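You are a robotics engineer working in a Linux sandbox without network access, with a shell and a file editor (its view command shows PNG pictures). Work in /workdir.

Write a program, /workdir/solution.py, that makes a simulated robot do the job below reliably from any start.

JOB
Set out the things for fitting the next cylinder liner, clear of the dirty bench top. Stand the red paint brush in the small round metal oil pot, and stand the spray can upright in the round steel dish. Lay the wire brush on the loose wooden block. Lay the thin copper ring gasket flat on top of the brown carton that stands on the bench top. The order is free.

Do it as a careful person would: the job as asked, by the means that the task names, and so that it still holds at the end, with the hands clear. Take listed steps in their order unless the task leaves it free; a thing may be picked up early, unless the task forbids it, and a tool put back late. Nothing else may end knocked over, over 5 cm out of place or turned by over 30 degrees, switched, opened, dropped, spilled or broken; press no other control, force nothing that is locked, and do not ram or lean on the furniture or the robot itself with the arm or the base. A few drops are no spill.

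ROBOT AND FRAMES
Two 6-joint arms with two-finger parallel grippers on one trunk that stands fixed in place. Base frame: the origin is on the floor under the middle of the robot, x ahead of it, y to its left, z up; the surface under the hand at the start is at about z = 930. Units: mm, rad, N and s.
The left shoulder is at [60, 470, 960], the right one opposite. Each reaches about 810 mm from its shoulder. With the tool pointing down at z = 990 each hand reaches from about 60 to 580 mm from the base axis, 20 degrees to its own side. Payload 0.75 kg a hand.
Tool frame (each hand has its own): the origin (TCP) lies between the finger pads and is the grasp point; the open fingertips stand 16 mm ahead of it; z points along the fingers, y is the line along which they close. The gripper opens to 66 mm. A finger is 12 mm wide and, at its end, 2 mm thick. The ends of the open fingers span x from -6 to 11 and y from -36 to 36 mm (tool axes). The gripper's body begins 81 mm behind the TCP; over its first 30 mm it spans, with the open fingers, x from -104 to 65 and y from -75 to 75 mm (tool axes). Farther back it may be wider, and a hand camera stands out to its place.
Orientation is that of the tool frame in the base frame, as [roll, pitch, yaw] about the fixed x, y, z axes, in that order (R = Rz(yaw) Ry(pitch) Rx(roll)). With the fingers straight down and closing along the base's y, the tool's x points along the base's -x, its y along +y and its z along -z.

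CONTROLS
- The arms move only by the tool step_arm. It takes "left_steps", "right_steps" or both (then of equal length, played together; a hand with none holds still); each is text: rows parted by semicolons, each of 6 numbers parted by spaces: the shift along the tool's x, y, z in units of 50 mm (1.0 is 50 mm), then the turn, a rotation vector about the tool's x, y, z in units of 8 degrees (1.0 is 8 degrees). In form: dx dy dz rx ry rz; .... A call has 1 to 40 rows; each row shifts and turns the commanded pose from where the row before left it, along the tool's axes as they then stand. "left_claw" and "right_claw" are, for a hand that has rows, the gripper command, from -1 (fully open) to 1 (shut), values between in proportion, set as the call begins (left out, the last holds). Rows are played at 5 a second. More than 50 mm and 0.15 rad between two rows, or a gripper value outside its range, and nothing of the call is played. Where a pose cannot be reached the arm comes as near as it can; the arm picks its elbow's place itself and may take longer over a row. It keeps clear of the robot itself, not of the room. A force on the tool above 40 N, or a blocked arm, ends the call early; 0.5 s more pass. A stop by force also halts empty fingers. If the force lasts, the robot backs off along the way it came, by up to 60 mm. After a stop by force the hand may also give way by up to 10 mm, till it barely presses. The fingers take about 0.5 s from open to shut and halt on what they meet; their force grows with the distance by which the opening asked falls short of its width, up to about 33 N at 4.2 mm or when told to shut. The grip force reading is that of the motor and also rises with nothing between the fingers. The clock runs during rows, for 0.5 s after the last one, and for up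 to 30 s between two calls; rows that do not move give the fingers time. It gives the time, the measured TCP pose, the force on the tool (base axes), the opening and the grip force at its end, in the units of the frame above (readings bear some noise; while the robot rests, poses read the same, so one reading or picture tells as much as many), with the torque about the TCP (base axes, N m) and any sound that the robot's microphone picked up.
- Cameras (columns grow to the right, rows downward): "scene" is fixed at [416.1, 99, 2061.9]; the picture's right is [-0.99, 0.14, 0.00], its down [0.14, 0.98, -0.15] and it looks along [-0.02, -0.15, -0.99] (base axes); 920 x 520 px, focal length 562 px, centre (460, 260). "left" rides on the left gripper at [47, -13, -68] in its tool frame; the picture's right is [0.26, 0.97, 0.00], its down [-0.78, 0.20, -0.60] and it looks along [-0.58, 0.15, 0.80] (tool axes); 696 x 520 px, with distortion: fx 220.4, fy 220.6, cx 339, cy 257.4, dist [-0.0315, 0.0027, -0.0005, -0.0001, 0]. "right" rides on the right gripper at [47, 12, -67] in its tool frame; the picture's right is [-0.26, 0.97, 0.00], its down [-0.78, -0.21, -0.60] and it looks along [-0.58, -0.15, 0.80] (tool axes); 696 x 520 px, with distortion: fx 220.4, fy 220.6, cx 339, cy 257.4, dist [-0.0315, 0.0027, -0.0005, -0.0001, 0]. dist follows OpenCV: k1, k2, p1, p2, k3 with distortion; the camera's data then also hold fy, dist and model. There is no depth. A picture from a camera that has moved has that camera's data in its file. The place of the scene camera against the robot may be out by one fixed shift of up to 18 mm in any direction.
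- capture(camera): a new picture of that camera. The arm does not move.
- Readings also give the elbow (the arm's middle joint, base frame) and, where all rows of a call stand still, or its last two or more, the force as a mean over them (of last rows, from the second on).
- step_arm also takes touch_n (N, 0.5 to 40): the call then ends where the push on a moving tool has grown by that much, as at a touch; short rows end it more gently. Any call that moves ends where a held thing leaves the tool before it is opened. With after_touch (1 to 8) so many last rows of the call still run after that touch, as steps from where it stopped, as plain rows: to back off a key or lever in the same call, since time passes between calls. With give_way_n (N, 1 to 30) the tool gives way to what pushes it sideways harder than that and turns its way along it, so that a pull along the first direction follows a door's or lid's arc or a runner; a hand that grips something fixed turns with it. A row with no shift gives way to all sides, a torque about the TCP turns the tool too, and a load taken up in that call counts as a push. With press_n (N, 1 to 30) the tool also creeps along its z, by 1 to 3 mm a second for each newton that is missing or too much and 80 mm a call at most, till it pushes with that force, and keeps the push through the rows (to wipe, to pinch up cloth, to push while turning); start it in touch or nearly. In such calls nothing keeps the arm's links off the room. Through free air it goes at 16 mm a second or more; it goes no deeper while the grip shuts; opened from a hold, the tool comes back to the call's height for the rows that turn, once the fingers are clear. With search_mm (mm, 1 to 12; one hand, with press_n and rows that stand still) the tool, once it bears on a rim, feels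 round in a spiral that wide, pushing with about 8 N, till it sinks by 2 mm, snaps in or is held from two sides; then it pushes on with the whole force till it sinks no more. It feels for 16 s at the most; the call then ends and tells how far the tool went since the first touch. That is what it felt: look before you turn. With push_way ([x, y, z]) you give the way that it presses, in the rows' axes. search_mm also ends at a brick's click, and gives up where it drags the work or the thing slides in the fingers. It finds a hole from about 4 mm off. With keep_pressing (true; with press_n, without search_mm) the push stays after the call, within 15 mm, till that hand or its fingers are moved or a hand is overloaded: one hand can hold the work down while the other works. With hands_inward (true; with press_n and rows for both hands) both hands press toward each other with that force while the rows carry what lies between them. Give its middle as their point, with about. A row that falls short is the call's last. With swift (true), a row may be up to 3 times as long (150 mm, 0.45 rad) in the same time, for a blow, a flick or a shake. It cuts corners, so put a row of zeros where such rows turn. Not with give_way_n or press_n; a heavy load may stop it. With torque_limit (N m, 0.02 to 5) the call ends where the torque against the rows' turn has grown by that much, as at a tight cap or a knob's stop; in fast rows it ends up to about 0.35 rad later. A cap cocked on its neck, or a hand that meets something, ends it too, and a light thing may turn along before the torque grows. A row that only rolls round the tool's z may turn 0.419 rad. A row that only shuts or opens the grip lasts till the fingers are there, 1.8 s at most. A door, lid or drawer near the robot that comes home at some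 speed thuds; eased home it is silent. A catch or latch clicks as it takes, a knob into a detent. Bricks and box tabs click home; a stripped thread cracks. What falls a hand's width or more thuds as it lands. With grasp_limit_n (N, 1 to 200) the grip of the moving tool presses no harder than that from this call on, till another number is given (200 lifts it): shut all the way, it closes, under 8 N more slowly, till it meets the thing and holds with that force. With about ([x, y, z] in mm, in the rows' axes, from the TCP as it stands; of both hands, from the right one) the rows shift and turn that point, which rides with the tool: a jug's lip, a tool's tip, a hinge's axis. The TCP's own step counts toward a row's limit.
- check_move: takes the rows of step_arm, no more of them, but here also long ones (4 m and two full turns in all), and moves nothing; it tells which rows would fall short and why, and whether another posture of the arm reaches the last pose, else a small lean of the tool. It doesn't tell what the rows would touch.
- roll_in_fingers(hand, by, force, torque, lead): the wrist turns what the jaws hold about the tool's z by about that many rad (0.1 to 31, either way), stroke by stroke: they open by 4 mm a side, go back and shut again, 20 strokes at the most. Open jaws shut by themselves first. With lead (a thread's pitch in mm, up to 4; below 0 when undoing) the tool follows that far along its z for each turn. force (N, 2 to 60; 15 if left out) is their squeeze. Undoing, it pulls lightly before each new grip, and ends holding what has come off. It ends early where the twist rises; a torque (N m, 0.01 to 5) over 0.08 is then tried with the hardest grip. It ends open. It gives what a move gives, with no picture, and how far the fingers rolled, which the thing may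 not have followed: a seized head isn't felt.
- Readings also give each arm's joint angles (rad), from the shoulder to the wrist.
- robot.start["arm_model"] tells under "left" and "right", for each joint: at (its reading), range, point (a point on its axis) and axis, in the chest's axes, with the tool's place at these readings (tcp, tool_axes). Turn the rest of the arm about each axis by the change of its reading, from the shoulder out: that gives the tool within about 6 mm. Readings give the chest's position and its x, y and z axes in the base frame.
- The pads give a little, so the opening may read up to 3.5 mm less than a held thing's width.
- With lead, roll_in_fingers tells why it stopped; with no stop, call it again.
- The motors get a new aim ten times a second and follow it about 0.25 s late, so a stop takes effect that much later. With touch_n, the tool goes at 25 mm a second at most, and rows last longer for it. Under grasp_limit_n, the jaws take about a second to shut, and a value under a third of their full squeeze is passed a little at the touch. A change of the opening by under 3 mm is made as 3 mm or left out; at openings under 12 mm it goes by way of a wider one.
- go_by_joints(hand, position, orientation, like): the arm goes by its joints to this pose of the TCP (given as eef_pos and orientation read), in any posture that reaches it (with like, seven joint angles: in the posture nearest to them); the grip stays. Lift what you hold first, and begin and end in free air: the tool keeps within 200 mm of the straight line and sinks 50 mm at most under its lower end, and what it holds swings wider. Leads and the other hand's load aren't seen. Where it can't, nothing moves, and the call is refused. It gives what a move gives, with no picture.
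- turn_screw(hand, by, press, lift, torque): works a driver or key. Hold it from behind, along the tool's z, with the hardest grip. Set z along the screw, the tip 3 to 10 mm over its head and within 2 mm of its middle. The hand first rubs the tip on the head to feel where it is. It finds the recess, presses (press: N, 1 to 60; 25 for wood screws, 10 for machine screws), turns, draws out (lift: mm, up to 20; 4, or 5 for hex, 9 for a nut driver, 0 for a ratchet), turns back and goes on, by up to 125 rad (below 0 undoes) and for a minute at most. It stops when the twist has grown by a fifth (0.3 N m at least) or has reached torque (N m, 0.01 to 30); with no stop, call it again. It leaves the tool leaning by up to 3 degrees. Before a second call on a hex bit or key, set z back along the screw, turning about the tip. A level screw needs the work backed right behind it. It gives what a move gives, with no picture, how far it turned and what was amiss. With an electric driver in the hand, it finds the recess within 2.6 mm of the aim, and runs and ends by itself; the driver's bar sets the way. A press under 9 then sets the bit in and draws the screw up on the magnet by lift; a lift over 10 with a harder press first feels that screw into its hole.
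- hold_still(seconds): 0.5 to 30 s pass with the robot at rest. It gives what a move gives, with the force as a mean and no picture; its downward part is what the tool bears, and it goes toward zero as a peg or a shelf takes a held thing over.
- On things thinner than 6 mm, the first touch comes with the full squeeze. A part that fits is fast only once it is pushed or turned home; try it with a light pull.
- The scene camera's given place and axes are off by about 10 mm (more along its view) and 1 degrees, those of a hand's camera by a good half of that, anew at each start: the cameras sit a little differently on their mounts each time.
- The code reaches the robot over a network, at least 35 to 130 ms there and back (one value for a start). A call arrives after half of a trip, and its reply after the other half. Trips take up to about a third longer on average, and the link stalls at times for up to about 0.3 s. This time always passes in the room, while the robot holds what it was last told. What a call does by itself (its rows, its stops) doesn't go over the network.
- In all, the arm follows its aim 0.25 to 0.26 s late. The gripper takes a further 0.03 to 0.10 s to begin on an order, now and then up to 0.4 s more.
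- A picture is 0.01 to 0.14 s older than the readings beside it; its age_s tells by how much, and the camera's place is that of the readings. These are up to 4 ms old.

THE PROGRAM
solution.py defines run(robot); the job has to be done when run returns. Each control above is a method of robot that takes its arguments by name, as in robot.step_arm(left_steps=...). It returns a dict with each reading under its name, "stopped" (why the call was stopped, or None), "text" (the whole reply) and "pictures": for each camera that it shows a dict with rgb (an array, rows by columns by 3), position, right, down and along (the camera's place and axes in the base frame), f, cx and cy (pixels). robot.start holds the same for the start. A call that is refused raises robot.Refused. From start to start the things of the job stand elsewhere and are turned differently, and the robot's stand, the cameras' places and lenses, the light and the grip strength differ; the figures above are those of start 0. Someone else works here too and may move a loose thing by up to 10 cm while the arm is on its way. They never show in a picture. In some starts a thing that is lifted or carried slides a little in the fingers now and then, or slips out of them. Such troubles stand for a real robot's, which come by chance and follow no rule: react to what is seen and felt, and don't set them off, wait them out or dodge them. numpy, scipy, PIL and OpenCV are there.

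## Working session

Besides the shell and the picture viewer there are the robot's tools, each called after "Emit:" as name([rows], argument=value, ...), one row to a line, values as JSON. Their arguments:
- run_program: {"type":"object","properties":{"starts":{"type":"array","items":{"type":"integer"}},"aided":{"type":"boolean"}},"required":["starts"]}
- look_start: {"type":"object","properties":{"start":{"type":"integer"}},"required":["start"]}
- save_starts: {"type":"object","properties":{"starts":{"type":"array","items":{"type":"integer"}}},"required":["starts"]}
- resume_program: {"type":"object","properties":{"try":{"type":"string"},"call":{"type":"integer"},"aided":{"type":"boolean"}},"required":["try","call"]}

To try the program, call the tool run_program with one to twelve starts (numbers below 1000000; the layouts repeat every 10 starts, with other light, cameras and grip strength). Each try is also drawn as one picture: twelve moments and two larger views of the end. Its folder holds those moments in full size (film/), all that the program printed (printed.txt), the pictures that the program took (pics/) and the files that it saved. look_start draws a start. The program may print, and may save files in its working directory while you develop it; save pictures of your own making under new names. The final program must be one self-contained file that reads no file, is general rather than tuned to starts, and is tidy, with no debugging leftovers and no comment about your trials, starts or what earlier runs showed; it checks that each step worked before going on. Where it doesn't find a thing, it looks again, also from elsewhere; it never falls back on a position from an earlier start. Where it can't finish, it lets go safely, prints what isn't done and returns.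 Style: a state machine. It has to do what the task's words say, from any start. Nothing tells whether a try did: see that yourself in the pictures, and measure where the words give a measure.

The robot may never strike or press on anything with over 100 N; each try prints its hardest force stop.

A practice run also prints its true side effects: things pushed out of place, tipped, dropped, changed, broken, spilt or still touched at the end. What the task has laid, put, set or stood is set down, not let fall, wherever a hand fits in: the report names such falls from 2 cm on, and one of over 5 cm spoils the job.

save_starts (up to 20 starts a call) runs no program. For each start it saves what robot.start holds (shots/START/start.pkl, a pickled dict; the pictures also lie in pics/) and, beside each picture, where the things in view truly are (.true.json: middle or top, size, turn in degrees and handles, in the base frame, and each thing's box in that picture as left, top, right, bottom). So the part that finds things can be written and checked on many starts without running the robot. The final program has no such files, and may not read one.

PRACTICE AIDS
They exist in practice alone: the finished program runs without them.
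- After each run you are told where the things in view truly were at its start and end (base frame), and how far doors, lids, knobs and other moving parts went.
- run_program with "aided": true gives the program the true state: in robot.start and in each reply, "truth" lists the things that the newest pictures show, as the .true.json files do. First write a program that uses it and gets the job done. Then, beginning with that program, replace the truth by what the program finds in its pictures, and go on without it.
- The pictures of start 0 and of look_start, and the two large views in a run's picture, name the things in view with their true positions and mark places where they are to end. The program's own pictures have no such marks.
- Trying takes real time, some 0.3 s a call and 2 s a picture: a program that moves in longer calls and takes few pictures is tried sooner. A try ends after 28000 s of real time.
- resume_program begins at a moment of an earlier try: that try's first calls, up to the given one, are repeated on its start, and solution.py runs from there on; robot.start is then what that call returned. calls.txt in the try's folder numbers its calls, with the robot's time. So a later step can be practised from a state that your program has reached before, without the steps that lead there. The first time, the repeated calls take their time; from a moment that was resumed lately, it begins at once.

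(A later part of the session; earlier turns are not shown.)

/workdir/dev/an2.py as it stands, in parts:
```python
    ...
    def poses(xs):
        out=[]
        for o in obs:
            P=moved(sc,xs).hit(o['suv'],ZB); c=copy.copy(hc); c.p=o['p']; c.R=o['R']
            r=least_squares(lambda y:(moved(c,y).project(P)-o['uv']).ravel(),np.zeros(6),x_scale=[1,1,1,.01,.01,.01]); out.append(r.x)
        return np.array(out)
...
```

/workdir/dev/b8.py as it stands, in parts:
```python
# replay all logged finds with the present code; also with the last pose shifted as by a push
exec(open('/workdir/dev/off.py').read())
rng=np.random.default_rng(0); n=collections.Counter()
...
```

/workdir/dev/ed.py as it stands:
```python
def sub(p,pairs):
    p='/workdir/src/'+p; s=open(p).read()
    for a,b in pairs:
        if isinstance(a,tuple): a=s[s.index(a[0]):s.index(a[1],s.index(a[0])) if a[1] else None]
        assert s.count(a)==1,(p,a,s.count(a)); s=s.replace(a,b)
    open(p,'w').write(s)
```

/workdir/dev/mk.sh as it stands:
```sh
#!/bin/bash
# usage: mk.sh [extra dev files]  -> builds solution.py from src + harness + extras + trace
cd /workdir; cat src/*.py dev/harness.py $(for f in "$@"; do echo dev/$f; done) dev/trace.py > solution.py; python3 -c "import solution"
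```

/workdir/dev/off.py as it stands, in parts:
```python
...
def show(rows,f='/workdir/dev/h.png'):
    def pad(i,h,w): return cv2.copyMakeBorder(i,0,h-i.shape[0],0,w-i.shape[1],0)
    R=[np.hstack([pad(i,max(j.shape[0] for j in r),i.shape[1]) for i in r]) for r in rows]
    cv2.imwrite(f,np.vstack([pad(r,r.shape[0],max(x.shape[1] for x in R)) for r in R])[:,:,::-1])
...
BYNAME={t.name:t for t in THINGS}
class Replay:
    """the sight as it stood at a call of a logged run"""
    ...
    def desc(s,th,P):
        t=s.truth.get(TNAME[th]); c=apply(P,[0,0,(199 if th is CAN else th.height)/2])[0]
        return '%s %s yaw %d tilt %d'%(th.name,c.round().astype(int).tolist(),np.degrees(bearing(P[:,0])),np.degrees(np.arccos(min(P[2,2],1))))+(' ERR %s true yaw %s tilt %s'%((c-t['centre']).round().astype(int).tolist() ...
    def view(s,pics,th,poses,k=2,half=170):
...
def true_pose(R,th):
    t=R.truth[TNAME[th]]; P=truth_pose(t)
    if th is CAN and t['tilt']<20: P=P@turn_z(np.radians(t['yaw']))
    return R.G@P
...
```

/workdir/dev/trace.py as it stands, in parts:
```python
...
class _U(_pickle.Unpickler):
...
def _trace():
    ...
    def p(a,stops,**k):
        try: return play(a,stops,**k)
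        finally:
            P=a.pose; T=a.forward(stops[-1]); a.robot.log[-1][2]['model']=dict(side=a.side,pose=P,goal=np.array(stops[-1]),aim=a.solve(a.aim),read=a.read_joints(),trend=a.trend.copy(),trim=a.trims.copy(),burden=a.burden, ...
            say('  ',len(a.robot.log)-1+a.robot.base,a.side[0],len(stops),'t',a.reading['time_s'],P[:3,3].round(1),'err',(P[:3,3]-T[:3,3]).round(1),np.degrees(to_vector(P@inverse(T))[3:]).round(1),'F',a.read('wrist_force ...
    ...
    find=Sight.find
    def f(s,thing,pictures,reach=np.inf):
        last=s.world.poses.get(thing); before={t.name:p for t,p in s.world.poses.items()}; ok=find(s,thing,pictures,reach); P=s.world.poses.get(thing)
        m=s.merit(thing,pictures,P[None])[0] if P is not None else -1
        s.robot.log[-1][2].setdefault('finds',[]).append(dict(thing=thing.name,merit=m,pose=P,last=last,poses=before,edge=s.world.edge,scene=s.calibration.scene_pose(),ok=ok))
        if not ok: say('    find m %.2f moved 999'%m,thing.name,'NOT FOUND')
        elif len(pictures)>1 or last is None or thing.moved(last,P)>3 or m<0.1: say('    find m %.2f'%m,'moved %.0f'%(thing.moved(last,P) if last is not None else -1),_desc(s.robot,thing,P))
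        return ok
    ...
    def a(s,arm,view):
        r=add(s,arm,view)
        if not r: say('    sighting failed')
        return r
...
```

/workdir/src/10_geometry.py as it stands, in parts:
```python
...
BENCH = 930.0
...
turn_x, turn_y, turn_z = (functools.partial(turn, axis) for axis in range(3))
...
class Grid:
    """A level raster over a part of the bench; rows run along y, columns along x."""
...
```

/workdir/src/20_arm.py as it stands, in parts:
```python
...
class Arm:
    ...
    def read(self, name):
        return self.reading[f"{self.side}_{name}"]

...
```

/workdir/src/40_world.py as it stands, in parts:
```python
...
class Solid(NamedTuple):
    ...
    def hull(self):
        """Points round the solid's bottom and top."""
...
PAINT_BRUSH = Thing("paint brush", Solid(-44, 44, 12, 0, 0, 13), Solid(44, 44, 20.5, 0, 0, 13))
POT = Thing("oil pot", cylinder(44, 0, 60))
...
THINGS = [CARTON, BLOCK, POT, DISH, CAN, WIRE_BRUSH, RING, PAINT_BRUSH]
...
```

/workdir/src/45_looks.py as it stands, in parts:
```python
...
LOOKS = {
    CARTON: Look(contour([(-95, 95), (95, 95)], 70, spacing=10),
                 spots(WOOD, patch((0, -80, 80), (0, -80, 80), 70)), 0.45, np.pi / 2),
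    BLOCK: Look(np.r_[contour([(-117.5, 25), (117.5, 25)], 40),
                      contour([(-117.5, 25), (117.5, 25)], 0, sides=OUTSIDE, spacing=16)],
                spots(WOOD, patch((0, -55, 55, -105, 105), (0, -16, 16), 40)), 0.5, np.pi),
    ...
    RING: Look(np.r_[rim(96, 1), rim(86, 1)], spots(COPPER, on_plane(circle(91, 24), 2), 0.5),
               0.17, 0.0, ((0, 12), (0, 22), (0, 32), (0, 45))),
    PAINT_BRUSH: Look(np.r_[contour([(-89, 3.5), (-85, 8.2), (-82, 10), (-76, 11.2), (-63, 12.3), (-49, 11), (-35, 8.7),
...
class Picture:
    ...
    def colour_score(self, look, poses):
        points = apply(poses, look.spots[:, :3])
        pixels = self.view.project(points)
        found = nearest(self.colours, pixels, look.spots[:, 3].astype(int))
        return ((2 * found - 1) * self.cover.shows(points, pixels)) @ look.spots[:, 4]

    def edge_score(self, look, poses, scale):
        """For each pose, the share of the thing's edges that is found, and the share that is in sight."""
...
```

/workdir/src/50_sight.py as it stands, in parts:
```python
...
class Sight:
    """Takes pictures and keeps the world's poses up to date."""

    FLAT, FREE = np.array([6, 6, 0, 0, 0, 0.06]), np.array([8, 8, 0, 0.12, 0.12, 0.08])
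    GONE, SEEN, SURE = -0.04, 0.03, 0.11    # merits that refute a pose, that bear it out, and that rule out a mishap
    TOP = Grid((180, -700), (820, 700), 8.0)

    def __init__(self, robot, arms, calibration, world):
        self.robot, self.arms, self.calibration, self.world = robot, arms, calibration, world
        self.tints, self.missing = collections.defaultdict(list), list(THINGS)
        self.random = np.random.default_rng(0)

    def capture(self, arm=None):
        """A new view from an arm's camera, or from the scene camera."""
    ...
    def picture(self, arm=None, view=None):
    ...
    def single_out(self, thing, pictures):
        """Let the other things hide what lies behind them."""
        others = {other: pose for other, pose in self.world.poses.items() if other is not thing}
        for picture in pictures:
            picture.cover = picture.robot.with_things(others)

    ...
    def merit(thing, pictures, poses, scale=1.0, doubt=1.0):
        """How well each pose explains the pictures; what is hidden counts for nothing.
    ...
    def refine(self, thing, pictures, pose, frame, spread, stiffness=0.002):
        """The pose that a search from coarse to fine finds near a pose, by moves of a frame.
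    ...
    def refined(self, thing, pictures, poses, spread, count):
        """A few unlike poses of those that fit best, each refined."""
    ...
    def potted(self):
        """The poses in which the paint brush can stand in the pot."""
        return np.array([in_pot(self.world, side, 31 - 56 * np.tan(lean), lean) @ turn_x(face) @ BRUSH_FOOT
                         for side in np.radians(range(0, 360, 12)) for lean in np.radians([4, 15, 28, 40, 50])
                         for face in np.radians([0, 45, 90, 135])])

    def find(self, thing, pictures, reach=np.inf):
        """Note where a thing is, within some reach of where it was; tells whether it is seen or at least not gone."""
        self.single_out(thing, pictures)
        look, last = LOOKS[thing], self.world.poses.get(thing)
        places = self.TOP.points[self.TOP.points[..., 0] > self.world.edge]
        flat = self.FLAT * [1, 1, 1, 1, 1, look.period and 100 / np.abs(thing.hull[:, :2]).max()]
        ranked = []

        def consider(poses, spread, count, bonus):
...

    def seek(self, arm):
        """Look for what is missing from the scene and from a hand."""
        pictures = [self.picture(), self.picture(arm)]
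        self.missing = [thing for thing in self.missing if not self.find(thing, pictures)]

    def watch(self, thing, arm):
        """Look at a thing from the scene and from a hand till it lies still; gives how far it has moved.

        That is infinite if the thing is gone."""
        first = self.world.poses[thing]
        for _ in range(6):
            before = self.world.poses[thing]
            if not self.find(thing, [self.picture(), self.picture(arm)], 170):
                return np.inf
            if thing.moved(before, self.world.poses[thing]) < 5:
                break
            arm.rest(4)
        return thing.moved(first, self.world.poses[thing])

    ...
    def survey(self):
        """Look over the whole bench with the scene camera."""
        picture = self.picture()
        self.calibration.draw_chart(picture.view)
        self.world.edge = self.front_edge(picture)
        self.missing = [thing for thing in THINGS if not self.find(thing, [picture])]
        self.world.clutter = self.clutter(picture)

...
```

```bash
cd /workdir && cat > dev/r1.py <<'E'
exec(open('/workdir/dev/off.py').read())
rows=[]
for spec in sys.argv[1:]:
    run,i,name=spec.split(':'); R=Replay(run.replace('/','_start')); i=int(i); th=[t for t in THINGS if name in t.name][0]
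    while not [f for f in R.L[i][2].get('finds',[]) if f['thing']==th.name]: i+=1
    pics=R.pics(i); f=[f for f in R.L[i][2]['finds'] if f['thing']==th.name][0]
    R.w.poses={BYNAME[k]:v for k,v in f['poses'].items()}; R.S.missing=[]
    bo=R.S.refined
    def b(*a):
        r=bo(*a)
        for P in r: print('  %.2f'%R.S.merit(th,pics,P[None])[0],len(a[2]),R.desc(th,P)[len(th.name):].split('true')[0])
        return r
    R.S.refined=b; print(run,i)
    ok=R.S.find(th,pics,170 if len(pics)>1 else np.inf); P=R.w.poses.get(th,true_pose(R,th)); print(ok,R.desc(th,P)); T=true_pose(R,th); poses=[P,R.S.refine(th,pics,T,T,np.array([2,2,0,0,0,0.02]))]
    for n,Q in zip(('found','true'),poses): print(n,'%.2f'%R.S.merit(th,pics,Q[None])[0],[(np.round(p.edge_score(LOOKS[th],Q[None],1),2).ravel().tolist(),p.colour_score(LOOKS[th],Q[None]).round(2).tolist()) for p in pics])
    rows.append(R.view(pics,th,poses[::-1],k=3,half=86))
rows=[[r[0]]+[cv2.resize(x,None,fx=1/3,fy=1/3,interpolation=cv2.INTER_AREA) for x in r[1:]] for r in rows]
one=[r[0] for r in rows if len(r)==1]; rows=[r for r in rows if len(r)>1]+[one[a:a+3] for a in range(0,len(one),3)]
show(rows)
E
python3 dev/r1.py 014/3:71:wire 015/8:104:wire 015/9:194:pot 015/9:194:paint
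```

```text
014/3 71
  -0.17 1  [458, 535, 950] yaw -32 tilt 0 ERR [33, -54, 0] 
  0.01 1020  [436, 553, 950] yaw -35 tilt 0 ERR [11, -36, 0] 
  0.00 1020  [433, 557, 950] yaw -36 tilt 0 ERR [8, -32, 0] 
  0.01 1020  [436, 553, 950] yaw -34 tilt 0 ERR [11, -36, 0] 
  -0.22 1480  [499, 339, 990] yaw 5 tilt 0 ERR [74, -250, 40] 
  -0.22 1480  [521, 347, 990] yaw 0 tilt 0 ERR [96, -242, 40] 
False wire brush [445, 497, 950] yaw -33 tilt 0 ERR [20, -92, 0] true yaw -37.0 tilt 0
found -0.74 [([0.03, 0.55], [-0.84]), ([0.0, 0.43], [-0.57])]
true -0.06 [([0.01, 0.18], [0.07]), ([0.14, 0.41], [0.37])]
015/8 104
  0.03 1  [541, 176, 992] yaw -3 tilt 4 ERR [-6, -1, 2] 
  0.02 220  [719, -525, 950] yaw 88 tilt 0 ERR [172, -702, -40] 
  -0.00 220  [719, -516, 950] yaw -88 tilt 0 ERR [172, -693, -40] 
  -0.04 220  [720, -553, 950] yaw 89 tilt 0 ERR [173, -730, -40] 
  0.02 2156  [541, 175, 990] yaw -3 tilt 0 ERR [-6, -2, 0] 
  0.01 2156  [539, 177, 990] yaw 177 tilt 0 ERR [-8, 0, 0] 
  -0.17 773  [272, -15, 946] yaw 123 tilt 89 ERR [-275, -192, -44] 
  0.04 1304  [543, 179, 991] yaw -6 tilt 93 ERR [-4, 2, 1] 
  0.06 1712  [561, 148, 991] yaw 176 tilt 78 ERR [14, -29, 1] 
  -0.14 713  [265, -48, 947] yaw -102 tilt 92 ERR [-282, -225, -43] 
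  0.11 1306  [554, 153, 997] yaw 3 tilt 71 ERR [7, -24, 7] 
  0.07 1853  [514, 159, 996] yaw -11 tilt 74 ERR [-33, -18, 6] 
  0.02 1720  [533, 183, 991] yaw 171 tilt 159 ERR [-14, 6, 1] 
  0.06 1093  [535, 177, 1005] yaw 1 tilt 154 ERR [-12, 0, 15] 
  0.03 1574  [540, 171, 1011] yaw -7 tilt 151 ERR [-7, -6, 21] 
  0.05 2345  [540, 175, 997] yaw -3 tilt 5 ERR [-7, -2, 7] 
  0.03 566  [538, 146, 995] yaw 0 tilt 20 ERR [-9, -31, 5] 
  -0.03 192  [546, 147, 967] yaw -3 tilt 18 ERR [-1, -30, -23] 
True wire brush [541, 176, 991] yaw 0 tilt 0 ERR [-6, -1, 1] true yaw -2.0 tilt 0
found -0.08 [([0.14, 0.86], [1.06])]
true 0.01 [([0.2, 0.86], [1.2])]
015/9 194
  -0.05 1  [488, -17, 960] yaw 0 tilt 0 ERR [0, -2, 0] 
  -0.07 2500  [480, -159, 960] yaw 0 tilt 0 ERR [-8, -144, 0] 
  -0.02 2500  [489, 211, 960] yaw 0 tilt 0 ERR [1, 226, 0] 
  -0.07 2500  [531, -164, 960] yaw 0 tilt 0 ERR [43, -149, 0] 
False oil pot [474, -23, 960] yaw 0 tilt 0 ERR [-14, -8, 0] true yaw 155.0 tilt 0
found -0.31 [([0.01, 0.63], [-0.41])]
true -0.05 [([0.26, 0.71], [-0.19])]
015/9 194
  -0.01 1  [517, -17, 1023] yaw 116 tilt 90 ERR [58, 17, 31] 
  0.00 576  [445, 11, 936] yaw 52 tilt 0 ERR [-14, 45, -56] 
  0.04 576  [437, -10, 936] yaw 38 tilt 0 ERR [-22, 24, -56] 
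  -0.03 576  [481, 18, 936] yaw 55 tilt 0 ERR [22, 52, -56] 
  0.17 303  [467, -35, 996] yaw 19 tilt 0 ERR [8, -1, 4] 
  0.12 303  [459, -37, 996] yaw 21 tilt 0 ERR [0, -3, 4] 
  0.18 600  [441, -47, 1011] yaw 41 tilt 86 ERR [-18, -13, 19] 
  0.19 600  [443, -49, 1018] yaw 38 tilt 76 ERR [-16, -15, 26] 
True paint brush [443, -49, 1018] yaw 38 tilt 76 ERR [-16, -15, 26] true yaw 32.0 tilt 141
found 0.19 [([0.08, 0.22], [1.0])]
true 0.33 [([0.31, 0.49], [1.1])]
```

View /workdir/dev/h.png

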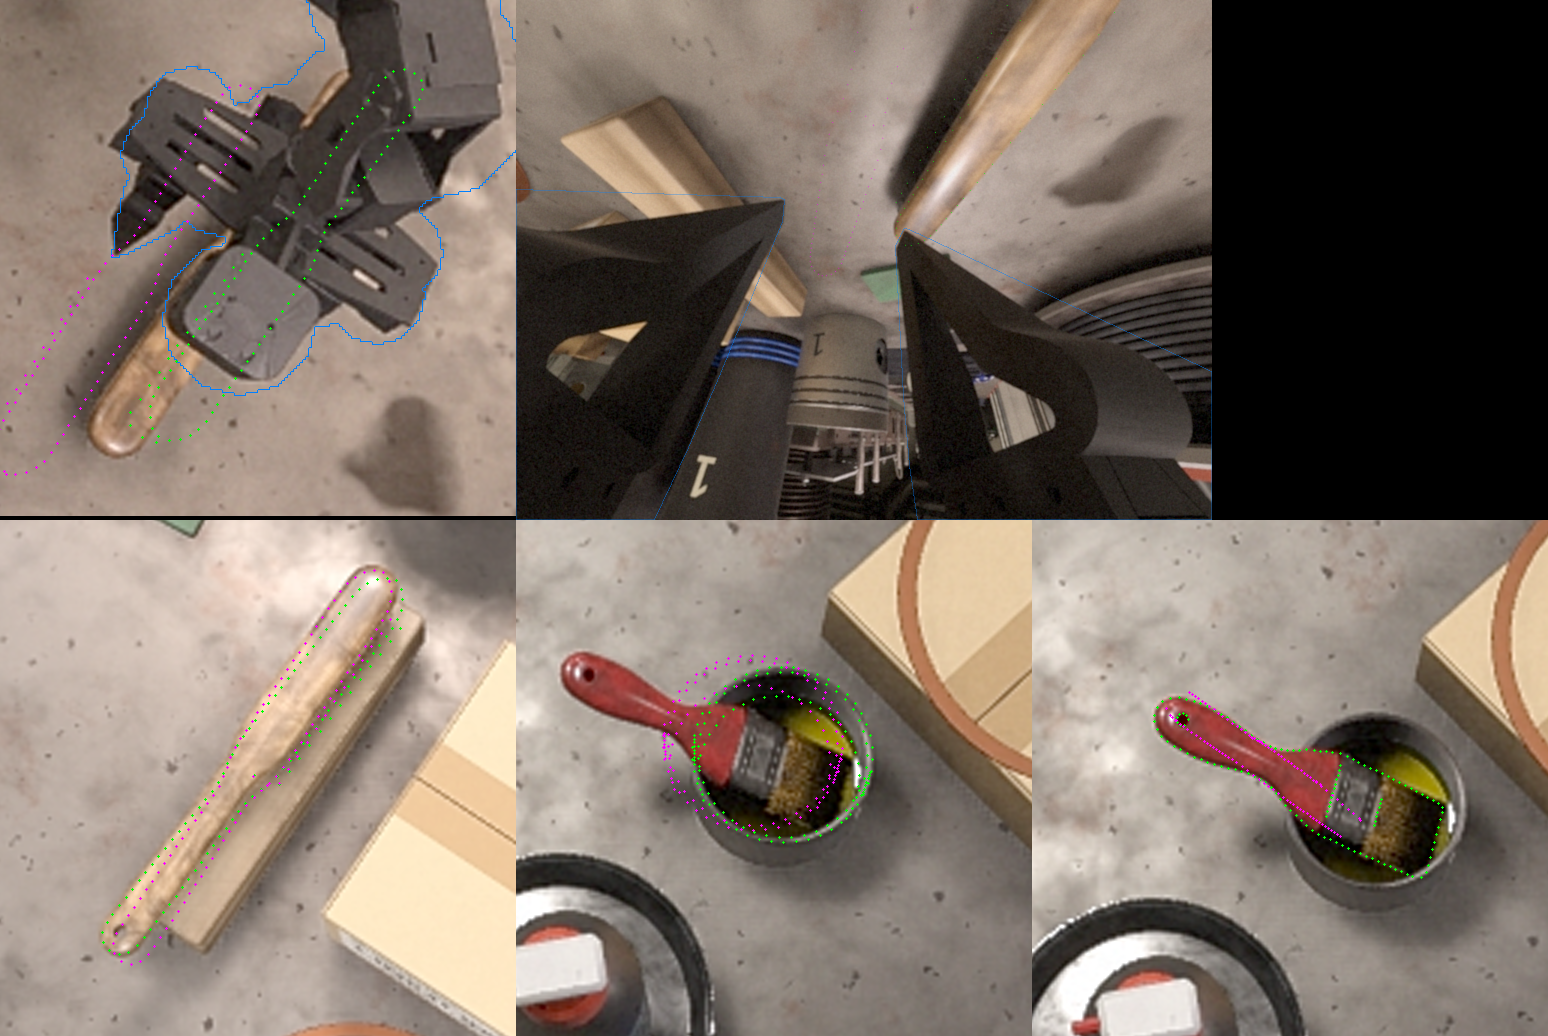

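```bash
cd /workdir && python3 - <<'E'
exec(open('dev/ed.py').read())
sub('50_sight.py',[(("    def find(","    def seek"),'''    def find(self, thing, pictures, reach):
        """Note where a thing is, within some reach of where it was; tells whether it is seen or at least not gone."""
        self.single_out(thing, pictures)
        look, last = LOOKS[thing], self.world.poses.get(thing)
        places = self.TOP.points[self.TOP.points[..., 0] > self.world.edge]
        flat = self.FLAT * [1, 1, 1, 1, 1, look.period and 100 / np.abs(thing.hull[:, :2]).max()]
        ranked = []

        def expect(pose, least, bonus):
            if self.merit(thing, pictures, pose[None], 1.5, 0.5)[0] > least:
                ranked.append((max(self.merit(thing, pictures, pose[None])[0], self.SEEN) + bonus, pose))

        def consider(poses, spread, count, handicap=0.0):
            for pose in self.refined(thing, pictures, poses, spread, count):
                merit = self.merit(thing, pictures, pose[None])[0] - handicap
                if merit > self.SEEN:
                    ranked.append((merit, pose))

        if last is not None:
            places = places[np.linalg.norm(places - last[:2, 3], axis=1) < reach]
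            spread, bonus = (flat, 0.06) if last[2, 2] > 0.99999 else (self.FREE / 2, 0.0)
            expect(self.refined(thing, pictures, last[None], spread, 1)[0], self.SEEN, bonus)
            if thing not in self.missing:
                expect(last, self.GONE, bonus + 0.015)
        strewn = self.strewn(thing, pictures, np.eye(4), places)
        raised = strewn[:, 2, 3] > BENCH + 1
        consider(strewn[~raised], flat, 3)
        consider(strewn[raised], flat, 2, 0.06 if last is None or last[2, 3] < BENCH + 10 else 0.0)
        if thing is PAINT_BRUSH and POT in self.world.poses:
            consider(self.potted(), self.FREE / 2, 2)
        if last is not None and reach > self.PUSH and all(rank < self.SURE for rank, _ in ranked):
            for roll, pitch in np.radians(look.mishaps):
                consider(self.strewn(thing, pictures, turn_y(pitch) @ turn_x(roll), places), self.FREE, 1, 0.07)
        if ranked:
            self.world.poses[thing] = max(ranked, key=lambda option: option[0])[1]
        return bool(ranked)

'''),
("self.picture(arm)], 170)","self.picture(arm)], self.PUSH)"),
("if not self.find(thing, pictures)]","if not self.find(thing, pictures, np.inf)]"),
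("if not self.find(thing, [picture])]","if not self.find(thing, [picture], self.FALL)]"),
("    TOP = Grid(","    PUSH, FALL = 170.0, 450.0               # how far a thing is sought after a push, and after a fall\n    TOP = Grid(")])
sub('45_looks.py',[("               0.17, 0.0, ((0, 12)","               0.25, 0.0, ((0, 12)")])
E
sed -i 's/170 if len(pics)>1 else np.inf/170 if len(pics)>1 else 450/' dev/b8.py dev/r1.py; sed -i 's/def f(s,thing,pictures,reach=np.inf)/def f(s,thing,pictures,reach)/' dev/trace.py; cat dev/s2.py; ls shots | tr '\n' ' '
```

```text
# global search on the saved start pictures
exec(open('/workdir/dev/off.py').read())
for n in map(int,sys.argv[1:]):
    s,T=shot(n); r=Rb(); r.start=s; arms=[Arm(r,'left'),Arm(r,'right')]; w=World(); S=Sight(r,arms,Calibration(r,arms),w)
    t=time.time(); pic=S.picture(None,View(s['pictures']['scene'])); line='%2d'%n; im=cv2.resize(pic.view.rgb,None,fx=1.6,fy=1.6); d0=None
    for th in THINGS:
        m,P=S.find(th,[pic])
        if P is None: line+=' | %s none'%th.name[-4:]; continue
        w.poses[th]=P; draw(im,pic.view,th,P); d=(P-truth_pose(T[TNAME[th]]))[:2,3] if TNAME[th] in T else np.array([999,999])
        if d0 is None: d0=d
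        e=np.linalg.norm(d-d0); dy=np.degrees(wrap(bearing(P[:,0])-np.radians(T[TNAME[th]]['yaw']),LOOKS[th].period)) if LOOKS[th].period and TNAME[th] in T else 0
        line+=' |%s%s %.2f %2.0f %+3.0f'%('*' if e>16 or (abs(dy)>5 and th is not CAN) else ' ',th.name[:2],m,e,dy)
    print(line,'%.1fs'%(time.time()-t))
im[cv2.resize(pic.robot.heights,None,fx=1.6,fy=1.6)>0,2]=160
cv2.imwrite('/workdir/dev/h.png',im[:,:,::-1])
0 1 10 11 12 13 14 15 16 17 18 19 2 3 4 5 6 7 8 9 
```

```bash
cd /workdir && sed -i "s/        m,P=S.find(th,\[pic\])/        S.find(th,[pic],450); P=w.poses.get(th); m=S.merit(th,[pic],P[None])[0] if P is not None else 0/" dev/s2.py && (python3 dev/s2.py 0 1 2 3 4 5 6 7 8 9 > /tmp/a.txt & python3 dev/s2.py 10 11 12 13 14 15 16 17 18 19 > /tmp/b.txt; wait; cat /tmp/a.txt /tmp/b.txt); dev/mk.sh
```

```text
 0 | ca 0.40  0  +1 | wo 0.23  3  +1 | oi 0.17  5  +0 | st 0.14  9  +0 | sp 0.17  7 -43 | wi 0.19  6  +1 | co 0.37  6  +0 | pa 0.14  8  +1 2.5s
 1 | ca 0.29  0  +1 | wo 0.16  5  +0 | oi 0.20  5  +0 | st 0.12  8  +0 | sp 0.13 12 -14 | wi 0.22 10  +1 | co 0.45  6  +0 | pa 0.38 10  +1 2.4s
 2 | ca 0.47  0  +0 | wo 0.26  2  +0 | oi 0.19  3  +0 | st 0.12  3  +0 | sp 0.09  3 -46 | wi 0.26  3  -0 | co 0.36  1  +0 | pa 0.23  2  +0 2.3s
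 3 | ca 0.47  0  +0 | wo 0.31  2  +0 | oi 0.22  1  +0 | st 0.17  0  +0 | sp 0.14  2 -42 | wi 0.27  5  +1 | co 0.46  2  +0 | pa 0.38  4  -0 2.6s
 4 | ca 0.19  0  -0 | wo 0.17  8  -1 | oi 0.21  2  +0 | st 0.13  3  +0 | sp 0.08  9 -45 | wi 0.16 11  -0 | co 0.45  4  +0 | pa 0.35  4  -1 2.4s
 5 | ca 0.46  0  -1 | wo 0.34  3  -1 | oi 0.19  1  +0 | st 0.20  5  +0 | sp 0.09  6 -53 | wi 0.21  7  -1 | co 0.45  4  +0 | pa 0.35  5  -0 2.1s
 6 | ca 0.48  0  -1 | wo 0.31  3  -1 | oi 0.16  4  +0 | st 0.10  7  +0 | sp 0.17  7 -37 | wi 0.28  5  -1 | co 0.48  3  +0 | pa 0.20  2  +1 2.3s
 7 | ca 0.24  0  +0 | wo 0.25  1  -0 | oi 0.14  5  +0 | st 0.13  7  +0 | sp 0.26 12 -37 | wi 0.23  4  +1 | co 0.06  8  +0 | pa 0.29 11  +0 2.2s
 8 | ca 0.38  0  +0 | wo 0.23  1  +1 | oi 0.19  1  +0 | st 0.20  1  +0 | sp 0.13  0 -44 | wi 0.22  1  -1 | co 0.58  0  +0 | pa 0.36  2  -0 2.4s
 9 | ca 0.22  0  +1 | wo 0.31  2  +0 | oi 0.17  5  +0 | st 0.09  9  +0 | sp 0.12 15 -25 | wi 0.20  5  -0 | co 0.23  3  +0 | pa 0.14 10  +1 2.2s
10 | ca 0.45  0  +0 | wo 0.36  1  +0 | oi 0.20  1  +0 | st 0.12  2  +0 | sp 0.16  3 -37 | wi 0.26  4  -0 | co 0.48  2  +0 | pa 0.28  5  +1 2.5s
11 | ca 0.44  0  +0 | wo 0.23  2  -0 | oi 0.18  2  +0 | st 0.13  3  +0 | sp 0.18  3 -34 | wi 0.26  2  +0 | co 0.28  2  +0 | pa 0.41  5  +0 2.3s
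12 | ca 0.39  0  -1 | wo 0.35  1  -1 | oi 0.20  4  +0 | st 0.14  5  +0 | sp 0.29  7 -37 | wi 0.29  5  -0 | co 0.16  3  +0 | pa 0.40  6  -1 2.3s
13 | ca 0.17  0  +1 | wo 0.33  5  +1 | oi 0.24  8  +0 | st 0.16 14  +0 | sp 0.12 15 -40 | wi 0.24 10  +1 | co 0.28  6  +0 | pa 0.20 11  +2 2.4s
14 | ca 0.40  0  +0 | wo 0.25  1  -0 | oi 0.22  1  +0 | st 0.14  3  +0 | sp 0.12  5 -40 | wi 0.22  3  +1 | co 0.50  1  +0 | pa 0.20  4  -1 2.4s
15 | ca 0.19  0  +1 | wo 0.21  4  +0 | oi 0.20  5  +0 | st 0.17  6  +0 | sp 0.20  8 -46 | wi 0.29  6  +1 | co 0.45  6  +0 | pa 0.19  4  -0 2.2s
16 | ca 0.45  0  +0 | wo 0.31  4  +1 | oi 0.16  3  +0 | st 0.08  5  +0 | sp 0.17  4 -38 | wi 0.26  3  -1 | co 0.43  2  +0 | pa 0.24  1  +1 2.3s
17 | ca 0.33  0  +0 | wo 0.28  2  -0 | oi 0.16  4  +0 | st 0.17  2  +0 | sp 0.27  2 -37 | wi 0.30  5  -0 | co 0.28  3  +0 | pa 0.38  3  +0 2.2s
18 | ca 0.44  0  +0 | wo 0.35  1  +1 | oi 0.21  1  +0 | st 0.18  2  +0 | sp 0.20  4 -37 | wi 0.31  2  -0 | co 0.29  3  +0 | pa 0.38  2  -0 2.2s
19 | ca 0.21  0  +0 | wo 0.34  1  +0 | oi 0.20  6  +0 | st 0.10  7  +0 | sp 0.14 11 -42 | wi 0.23  8  -0 | co 0.20  6  +0 | pa 0.25  9  +1 2.2s
```

```bash
cd /workdir && sed -i 's/               0.25, 0.0, ((0, 12)/               0.17, 0.0, ((0, 12)/' src/45_looks.py && dev/mk.sh
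```

```text
(no output)
```

Emit:
run_program(starts=[21,22,24,25,26,27], aided=true)

```text
start 21: the program ran to its end; ended at 442 s after 211 calls; force stops 0; side effects: none; picture: runs/016_start21/film.png
truly, at the start (base frame, mm): paint brush middle [429.0, -106.0, 937.0], turned 161.0 degrees; oil pot middle [619.0, -125.0, 960.0], turned 107.0 degrees; spray can middle [371.0, -293.0, 1029.0], turned -1.0 degrees; steel parts dish middle [617.0, -276.0, 951.0], turned -6.0 degrees; wire brush middle [593.0, 390.0, 950.0], turned 110.0 degrees; wooden block middle [600.0, 170.0, 950.0], turned 0.0 degrees; copper gasket middle [430.0, 50.0, 931.0], turned -90.0 degrees; liner seals box middle [640.0, 50.0, 965.0], turned -90.0 degrees; spray button middle [372.0, -294.0, 1138.0], slid to -0.0 (shut 0.0, open 4.0)
truly, at the end (base frame, mm): paint brush middle [585.0, -117.0, 992.0], turned -15.0 degrees; oil pot middle [618.0, -125.0, 960.0], turned 108.0 degrees; spray can middle [615.0, -278.0, 1043.0], turned 25.0 degrees; steel parts dish middle [617.0, -276.0, 951.0], turned -6.0 degrees; wire brush middle [614.0, 172.0, 990.0], turned 179.0 degrees; wooden block middle [600.0, 170.0, 950.0], turned 0.0 degrees; copper gasket middle [634.0, 49.0, 1001.0], turned -92.0 degrees; liner seals box middle [640.0, 49.0, 965.0], turned -90.0 degrees; vice screw bar middle [230.0, -940.0, 976.0], turned to 0.0 degrees (shut 0.0, open 200.0); vice jaw middle [304.0, -940.0, 1000.0], slid to 0.0 (shut 0.0, open 80.0); rubber mallet middle [400.0, -700.0, 959.0], turned -90.0 degrees
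truly, parts that move: spray button slides from 0 (shut) to 4 (open) mm: -0 at the start, -0 to -0 on the way, -0 at the end; vice screw bar turns from 0 (shut) to 200 (open) degrees: 0 at the start, 0 to 0 on the way, 0 at the end; vice jaw slides from 0 (shut) to 80 (open) mm: 0 at the start, 0 to 0 on the way, 0 at the end; spanner drawer slides from 0 (shut) to 340 (open) mm: 0 at the start, 0 to 0 on the way, 0 at the end; reel drum turns from 0 (shut) to 360 (open) degrees: -0 at the start, -0 to -0 on the way, -0 at the end; gauge plunger slides from 0 (shut) to 10 (open) mm: 2 at the start, 2 to 2 on the way, 2 at the end
Setback in CARRY: stopped in row 6 (right hand): the held thing left the tool; the commanded pose is now the measured one

start 22: the program ran to its end; ended at 407 s after 195 calls; force stops 0; side effects: none; picture: runs/016_start22/film.png
truly, at the start (base frame, mm): paint brush middle [325.0, -168.0, 937.0], turned 104.0 degrees; oil pot middle [572.0, -28.0, 960.0], turned 106.0 degrees; spray can middle [259.0, -303.0, 1029.0], turned -1.0 degrees; steel parts dish middle [505.0, -191.0, 951.0], turned -81.0 degrees; wire brush middle [453.0, 528.0, 950.0], turned -6.0 degrees; wooden block middle [539.0, 297.0, 950.0], turned 177.0 degrees; copper gasket middle [330.0, 150.0, 931.0], turned -90.0 degrees; liner seals box middle [540.0, 150.0, 965.0], turned -90.0 degrees; spray button middle [260.0, -304.0, 1138.0], slid to -0.0 (shut 0.0, open 4.0); rubber mallet middle [300.0, -600.0, 959.0], turned -90.0 degrees; head nut middle [506.0, -464.0, 940.0], turned -39.0 degrees; head nut middle [500.0, -416.0, 940.0], turned -56.0 degrees; head nut middle [506.0, -368.0, 940.0], turned -73.0 degrees; exhaust valve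 middle [575.0, -420.0, 1024.0], turned -90.0 degrees; head nut middle [500.0, -320.0, 940.0], turned -90.0 degrees; inlet valve middle [575.0, -330.0, 1024.0], turned -90.0 degrees
truly, at the end (base frame, mm): paint brush middle [606.0, -16.0, 1022.0], turned -163.0 degrees; oil pot middle [575.0, -25.0, 960.0], turned 105.0 degrees; spray can middle [505.0, -191.0, 1043.0], turned 17.0 degrees; steel parts dish middle [505.0, -191.0, 951.0], turned -81.0 degrees; wire brush middle [525.0, 296.0, 990.0], turned -1.0 degrees; wooden block middle [539.0, 297.0, 950.0], turned 177.0 degrees; copper gasket middle [535.0, 150.0, 1001.0], turned -92.0 degrees; liner seals box middle [541.0, 150.0, 965.0], turned -90.0 degrees; vice jaw middle [205.0, -840.0, 1000.0], slid to 0.0 (shut 0.0, open 80.0); vice screw bar middle [130.0, -840.0, 976.0], turned to 0.0 degrees (shut 0.0, open 200.0); rubber mallet middle [300.0, -600.0, 959.0], turned -90.0 degrees
truly, parts that move: spray button slides from 0 (shut) to 4 (open) mm: -0 at the start, -0 to -0 on the way, -0 at the end; vice jaw slides from 0 (shut) to 80 (open) mm: 0 at the start, 0 to 0 on the way, 0 at the end; vice screw bar turns from 0 (shut) to 200 (open) degrees: 0 at the start, 0 to 0 on the way, 0 at the end; gauge plunger slides from 0 (shut) to 10 (open) mm: 2 at the start, 2 to 2 on the way, 2 at the end; reel drum turns from 0 (shut) to 360 (open) degrees: -0 at the start, -0 to -0 on the way, -0 at the end; spanner drawer slides from 0 (shut) to 340 (open) mm: 0 at the start, 0 to 0 on the way, 0 at the end

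start 24: the program ran to its end; ended at 437 s after 210 calls; force stops 0; side effects: none; picture: runs/016_start24/film.png
truly, at the start (base frame, mm): paint brush middle [340.0, -78.0, 937.0], turned -112.0 degrees; oil pot middle [536.0, -24.0, 960.0], turned -42.0 degrees; spray can middle [353.0, -342.0, 1029.0], turned -146.0 degrees; steel parts dish middle [501.0, -193.0, 951.0], turned -95.0 degrees; wire brush middle [488.0, 468.0, 950.0], turned -119.0 degrees; wooden block middle [500.0, 270.0, 950.0], turned 0.0 degrees; copper gasket middle [330.0, 150.0, 931.0], turned -90.0 degrees; liner seals box middle [540.0, 150.0, 965.0], turned -90.0 degrees; spray button middle [352.0, -342.0, 1138.0], slid to -0.0 (shut 0.0, open 4.0); head nut middle [506.0, -464.0, 940.0], turned -39.0 degrees; head nut middle [500.0, -416.0, 940.0], turned -56.0 degrees; rubber mallet middle [300.0, -600.0, 959.0], turned -90.0 degrees; head nut middle [506.0, -368.0, 940.0], turned -73.0 degrees; exhaust valve middle [575.0, -420.0, 1024.0], turned -90.0 degrees; head nut middle [500.0, -320.0, 940.0], turned -90.0 degrees; inlet valve middle [575.0, -330.0, 1024.0], turned -90.0 degrees
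truly, at the end (base frame, mm): paint brush middle [506.0, -5.0, 1022.0], turned -29.0 degrees; oil pot middle [532.0, -20.0, 960.0], turned -41.0 degrees; spray can middle [501.0, -191.0, 1043.0], turned -112.0 degrees; steel parts dish middle [501.0, -193.0, 951.0], turned -95.0 degrees; wire brush middle [510.0, 270.0, 990.0], turned 179.0 degrees; wooden block middle [500.0, 270.0, 950.0], turned 0.0 degrees; copper gasket middle [538.0, 143.0, 1001.0], turned -69.0 degrees; liner seals box middle [541.0, 150.0, 965.0], turned -90.0 degrees; vice jaw middle [205.0, -840.0, 1000.0], slid to 0.0 (shut 0.0, open 80.0); vice screw bar middle [130.0, -840.0, 976.0], turned to 0.0 degrees (shut 0.0, open 200.0); rubber mallet middle [300.0, -600.0, 959.0], turned -90.0 degrees
truly, parts that move: spray button slides from 0 (shut) to 4 (open) mm: -0 at the start, -0 to -0 on the way, -0 at the end; vice jaw slides from 0 (shut) to 80 (open) mm: 0 at the start, 0 to 0 on the way, 0 at the end; vice screw bar turns from 0 (shut) to 200 (open) degrees: 0 at the start, 0 to 0 on the way, 0 at the end; gauge plunger slides from 0 (shut) to 10 (open) mm: 2 at the start, 2 to 2 on the way, 2 at the end; spanner drawer slides from 0 (shut) to 340 (open) mm: 0 at the start, 0 to 0 on the way, 0 at the end; reel drum turns from 0 (shut) to 360 (open) degrees: -0 at the start, -0 to -0 on the way, -0 at the end

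start 25: the program ran to its end; ended at 422 s after 205 calls; force stops 0; side effects: none; picture: runs/016_start25/film.png
truly, at the start (base frame, mm): paint brush middle [387.0, -183.0, 937.0], turned -9.0 degrees; oil pot middle [609.0, -184.0, 960.0], turned -156.0 degrees; spray can middle [364.0, -288.0, 1029.0], turned -91.0 degrees; steel parts dish middle [568.0, -340.0, 951.0], turned -169.0 degrees; wire brush middle [543.0, 352.0, 950.0], turned -55.0 degrees; wooden block middle [573.0, 165.0, 950.0], turned -180.0 degrees; copper gasket middle [380.0, 0.0, 931.0], turned -90.0 degrees; liner seals box middle [590.0, 0.0, 965.0], turned -90.0 degrees; spray button middle [363.0, -289.0, 1138.0], slid to -0.0 (shut 0.0, open 4.0)
truly, at the end (base frame, mm): paint brush middle [644.0, -183.0, 1022.0], turned -179.0 degrees; oil pot middle [612.0, -183.0, 960.0], turned -156.0 degrees; spray can middle [566.0, -337.0, 1043.0], turned -95.0 degrees; steel parts dish middle [568.0, -340.0, 951.0], turned -169.0 degrees; wire brush middle [550.0, 158.0, 990.0], turned 4.0 degrees; wooden block middle [573.0, 165.0, 950.0], turned -180.0 degrees; copper gasket middle [585.0, 0.0, 1001.0], turned -90.0 degrees; liner seals box middle [590.0, 0.0, 965.0], turned -90.0 degrees; rubber mallet middle [350.0, -750.0, 959.0], turned -90.0 degrees; vice jaw middle [255.0, -990.0, 1000.0], slid to 0.0 (shut 0.0, open 80.0); vice screw bar middle [180.0, -990.0, 976.0], turned to 0.0 degrees (shut 0.0, open 200.0)
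truly, parts that move: spray button slides from 0 (shut) to 4 (open) mm: -0 at the start, -0 to -0 on the way, -0 at the end; lamp switch turns from -12 (shut) to 12 (open) degrees: 12 at the start, 12 to 12 on the way, 12 at the end; vice jaw slides from 0 (shut) to 80 (open) mm: 0 at the start, 0 to 0 on the way, 0 at the end; vice screw bar turns from 0 (shut) to 200 (open) degrees: 0 at the start, 0 to 0 on the way, 0 at the end; gauge plunger slides from 0 (shut) to 10 (open) mm: 2 at the start, 2 to 2 on the way, 2 at the end; spanner drawer slides from 0 (shut) to 340 (open) mm: 0 at the start, 0 to 0 on the way, 0 at the end; reel drum turns from 0 (shut) to 360 (open) degrees: -0 at the start, -0 to -0 on the way, -0 at the end

start 26: the program ran to its end; ended at 397 s after 209 calls; force stops 1, the hardest at 40 N; side effects: none; picture: runs/016_start26/film.png
truly, at the start (base frame, mm): paint brush middle [398.0, -163.0, 937.0], turned 32.0 degrees; oil pot middle [578.0, -113.0, 960.0], turned 108.0 degrees; spray can middle [439.0, -387.0, 1029.0], turned 178.0 degrees; steel parts dish middle [652.0, -297.0, 951.0], turned 165.0 degrees; wire brush middle [579.0, 416.0, 950.0], turned -77.0 degrees; wooden block middle [584.0, 203.0, 950.0], turned 178.0 degrees; copper gasket middle [399.0, 12.0, 931.0], turned 0.0 degrees; liner seals box middle [640.0, 50.0, 965.0], turned -90.0 degrees; spray button middle [438.0, -387.0, 1138.0], slid to -0.0 (shut 0.0, open 4.0)
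truly, at the end (base frame, mm): paint brush middle [612.0, -123.0, 1022.0], turned 166.0 degrees; oil pot middle [582.0, -114.0, 960.0], turned 109.0 degrees; spray can middle [646.0, -286.0, 1043.0], turned -121.0 degrees; steel parts dish middle [652.0, -297.0, 951.0], turned 165.0 degrees; wire brush middle [570.0, 201.0, 990.0], turned 0.0 degrees; wooden block middle [584.0, 203.0, 950.0], turned 178.0 degrees; copper gasket middle [637.0, 53.0, 1001.0], turned -1.0 degrees; liner seals box middle [640.0, 50.0, 965.0], turned -90.0 degrees; vice screw bar middle [230.0, -940.0, 976.0], turned to 0.0 degrees (shut 0.0, open 200.0); vice jaw middle [304.0, -940.0, 1000.0], slid to 0.0 (shut 0.0, open 80.0); rubber mallet middle [400.0, -700.0, 959.0], turned -90.0 degrees
truly, parts that move: spray button slides from 0 (shut) to 4 (open) mm: -0 at the start, -0 to -0 on the way, -0 at the end; vice screw bar turns from 0 (shut) to 200 (open) degrees: 0 at the start, 0 to 0 on the way, 0 at the end; vice jaw slides from 0 (shut) to 80 (open) mm: 0 at the start, 0 to 0 on the way, 0 at the end; spanner drawer slides from 0 (shut) to 340 (open) mm: 0 at the start, 0 to 0 on the way, 0 at the end; reel drum turns from 0 (shut) to 360 (open) degrees: -0 at the start, -0 to -0 on the way, -0 at the end; gauge plunger slides from 0 (shut) to 10 (open) mm: 2 at the start, 2 to 2 on the way, 2 at the end
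Setback in SET_DOWN: stopped in row 4 (right hand): the force on the tool passed its limit at 40 N (the readings are from after the stop); the commanded pose is now the measured one

start 27: the program ran to its end; ended at 446 s after 215 calls; force stops 0; side effects: none; picture: runs/016_start27/film.png
truly, at the start (base frame, mm): paint brush middle [330.0, -282.0, 937.0], turned -99.0 degrees; oil pot middle [690.0, -158.0, 960.0], turned -8.0 degrees; spray can middle [409.0, -451.0, 1029.0], turned -5.0 degrees; steel parts dish middle [591.0, -353.0, 951.0], turned -97.0 degrees; wire brush middle [499.0, 268.0, 950.0], turned 14.0 degrees; wooden block middle [550.0, 120.0, 950.0], turned 0.0 degrees; copper gasket middle [380.0, 0.0, 931.0], turned -90.0 degrees; liner seals box middle [590.0, 0.0, 965.0], turned -90.0 degrees; spray button middle [410.0, -452.0, 1138.0], slid to -0.0 (shut 0.0, open 4.0); spanner drawer middle [422.0, -335.0, 800.0], slid to 0.0 (shut 0.0, open 340.0); head nut middle [550.0, -470.0, 940.0], turned -90.0 degrees
truly, at the end (base frame, mm): paint brush middle [656.0, -160.0, 1022.0], turned 1.0 degrees; oil pot middle [688.0, -159.0, 960.0], turned -10.0 degrees; spray can middle [589.0, -354.0, 1043.0], turned 35.0 degrees; steel parts dish middle [591.0, -353.0, 951.0], turned -97.0 degrees; wire brush middle [535.0, 118.0, 990.0], turned 8.0 degrees; wooden block middle [550.0, 120.0, 950.0], turned 0.0 degrees; copper gasket middle [588.0, -3.0, 1001.0], turned -58.0 degrees; liner seals box middle [590.0, 0.0, 965.0], turned -90.0 degrees; rubber mallet middle [350.0, -750.0, 959.0], turned -90.0 degrees; vice jaw middle [255.0, -990.0, 1000.0], slid to 0.0 (shut 0.0, open 80.0); vice screw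 bar middle [180.0, -990.0, 976.0], turned to 0.0 degrees (shut 0.0, open 200.0)
truly, parts that move: spray button slides from 0 (shut) to 4 (open) mm: -0 at the start, -0 to -0 on the way, -0 at the end; spanner drawer slides from 0 (shut) to 340 (open) mm: 0 at the start, 0 to 0 on the way, 0 at the end; vice jaw slides from 0 (shut) to 80 (open) mm: 0 at the start, 0 to 0 on the way, 0 at the end; vice screw bar turns from 0 (shut) to 200 (open) degrees: 0 at the start, 0 to 0 on the way, 0 at the end; gauge plunger slides from 0 (shut) to 10 (open) mm: 2 at the start, 2 to 2 on the way, 2 at the end; lamp switch turns from -12 (shut) to 12 (open) degrees: 12 at the start, 12 to 12 on the way, 12 at the end
Setback in CARRY: stopped in row 6 (left hand): the held thing left the tool; the commanded pose is now the measured one
```

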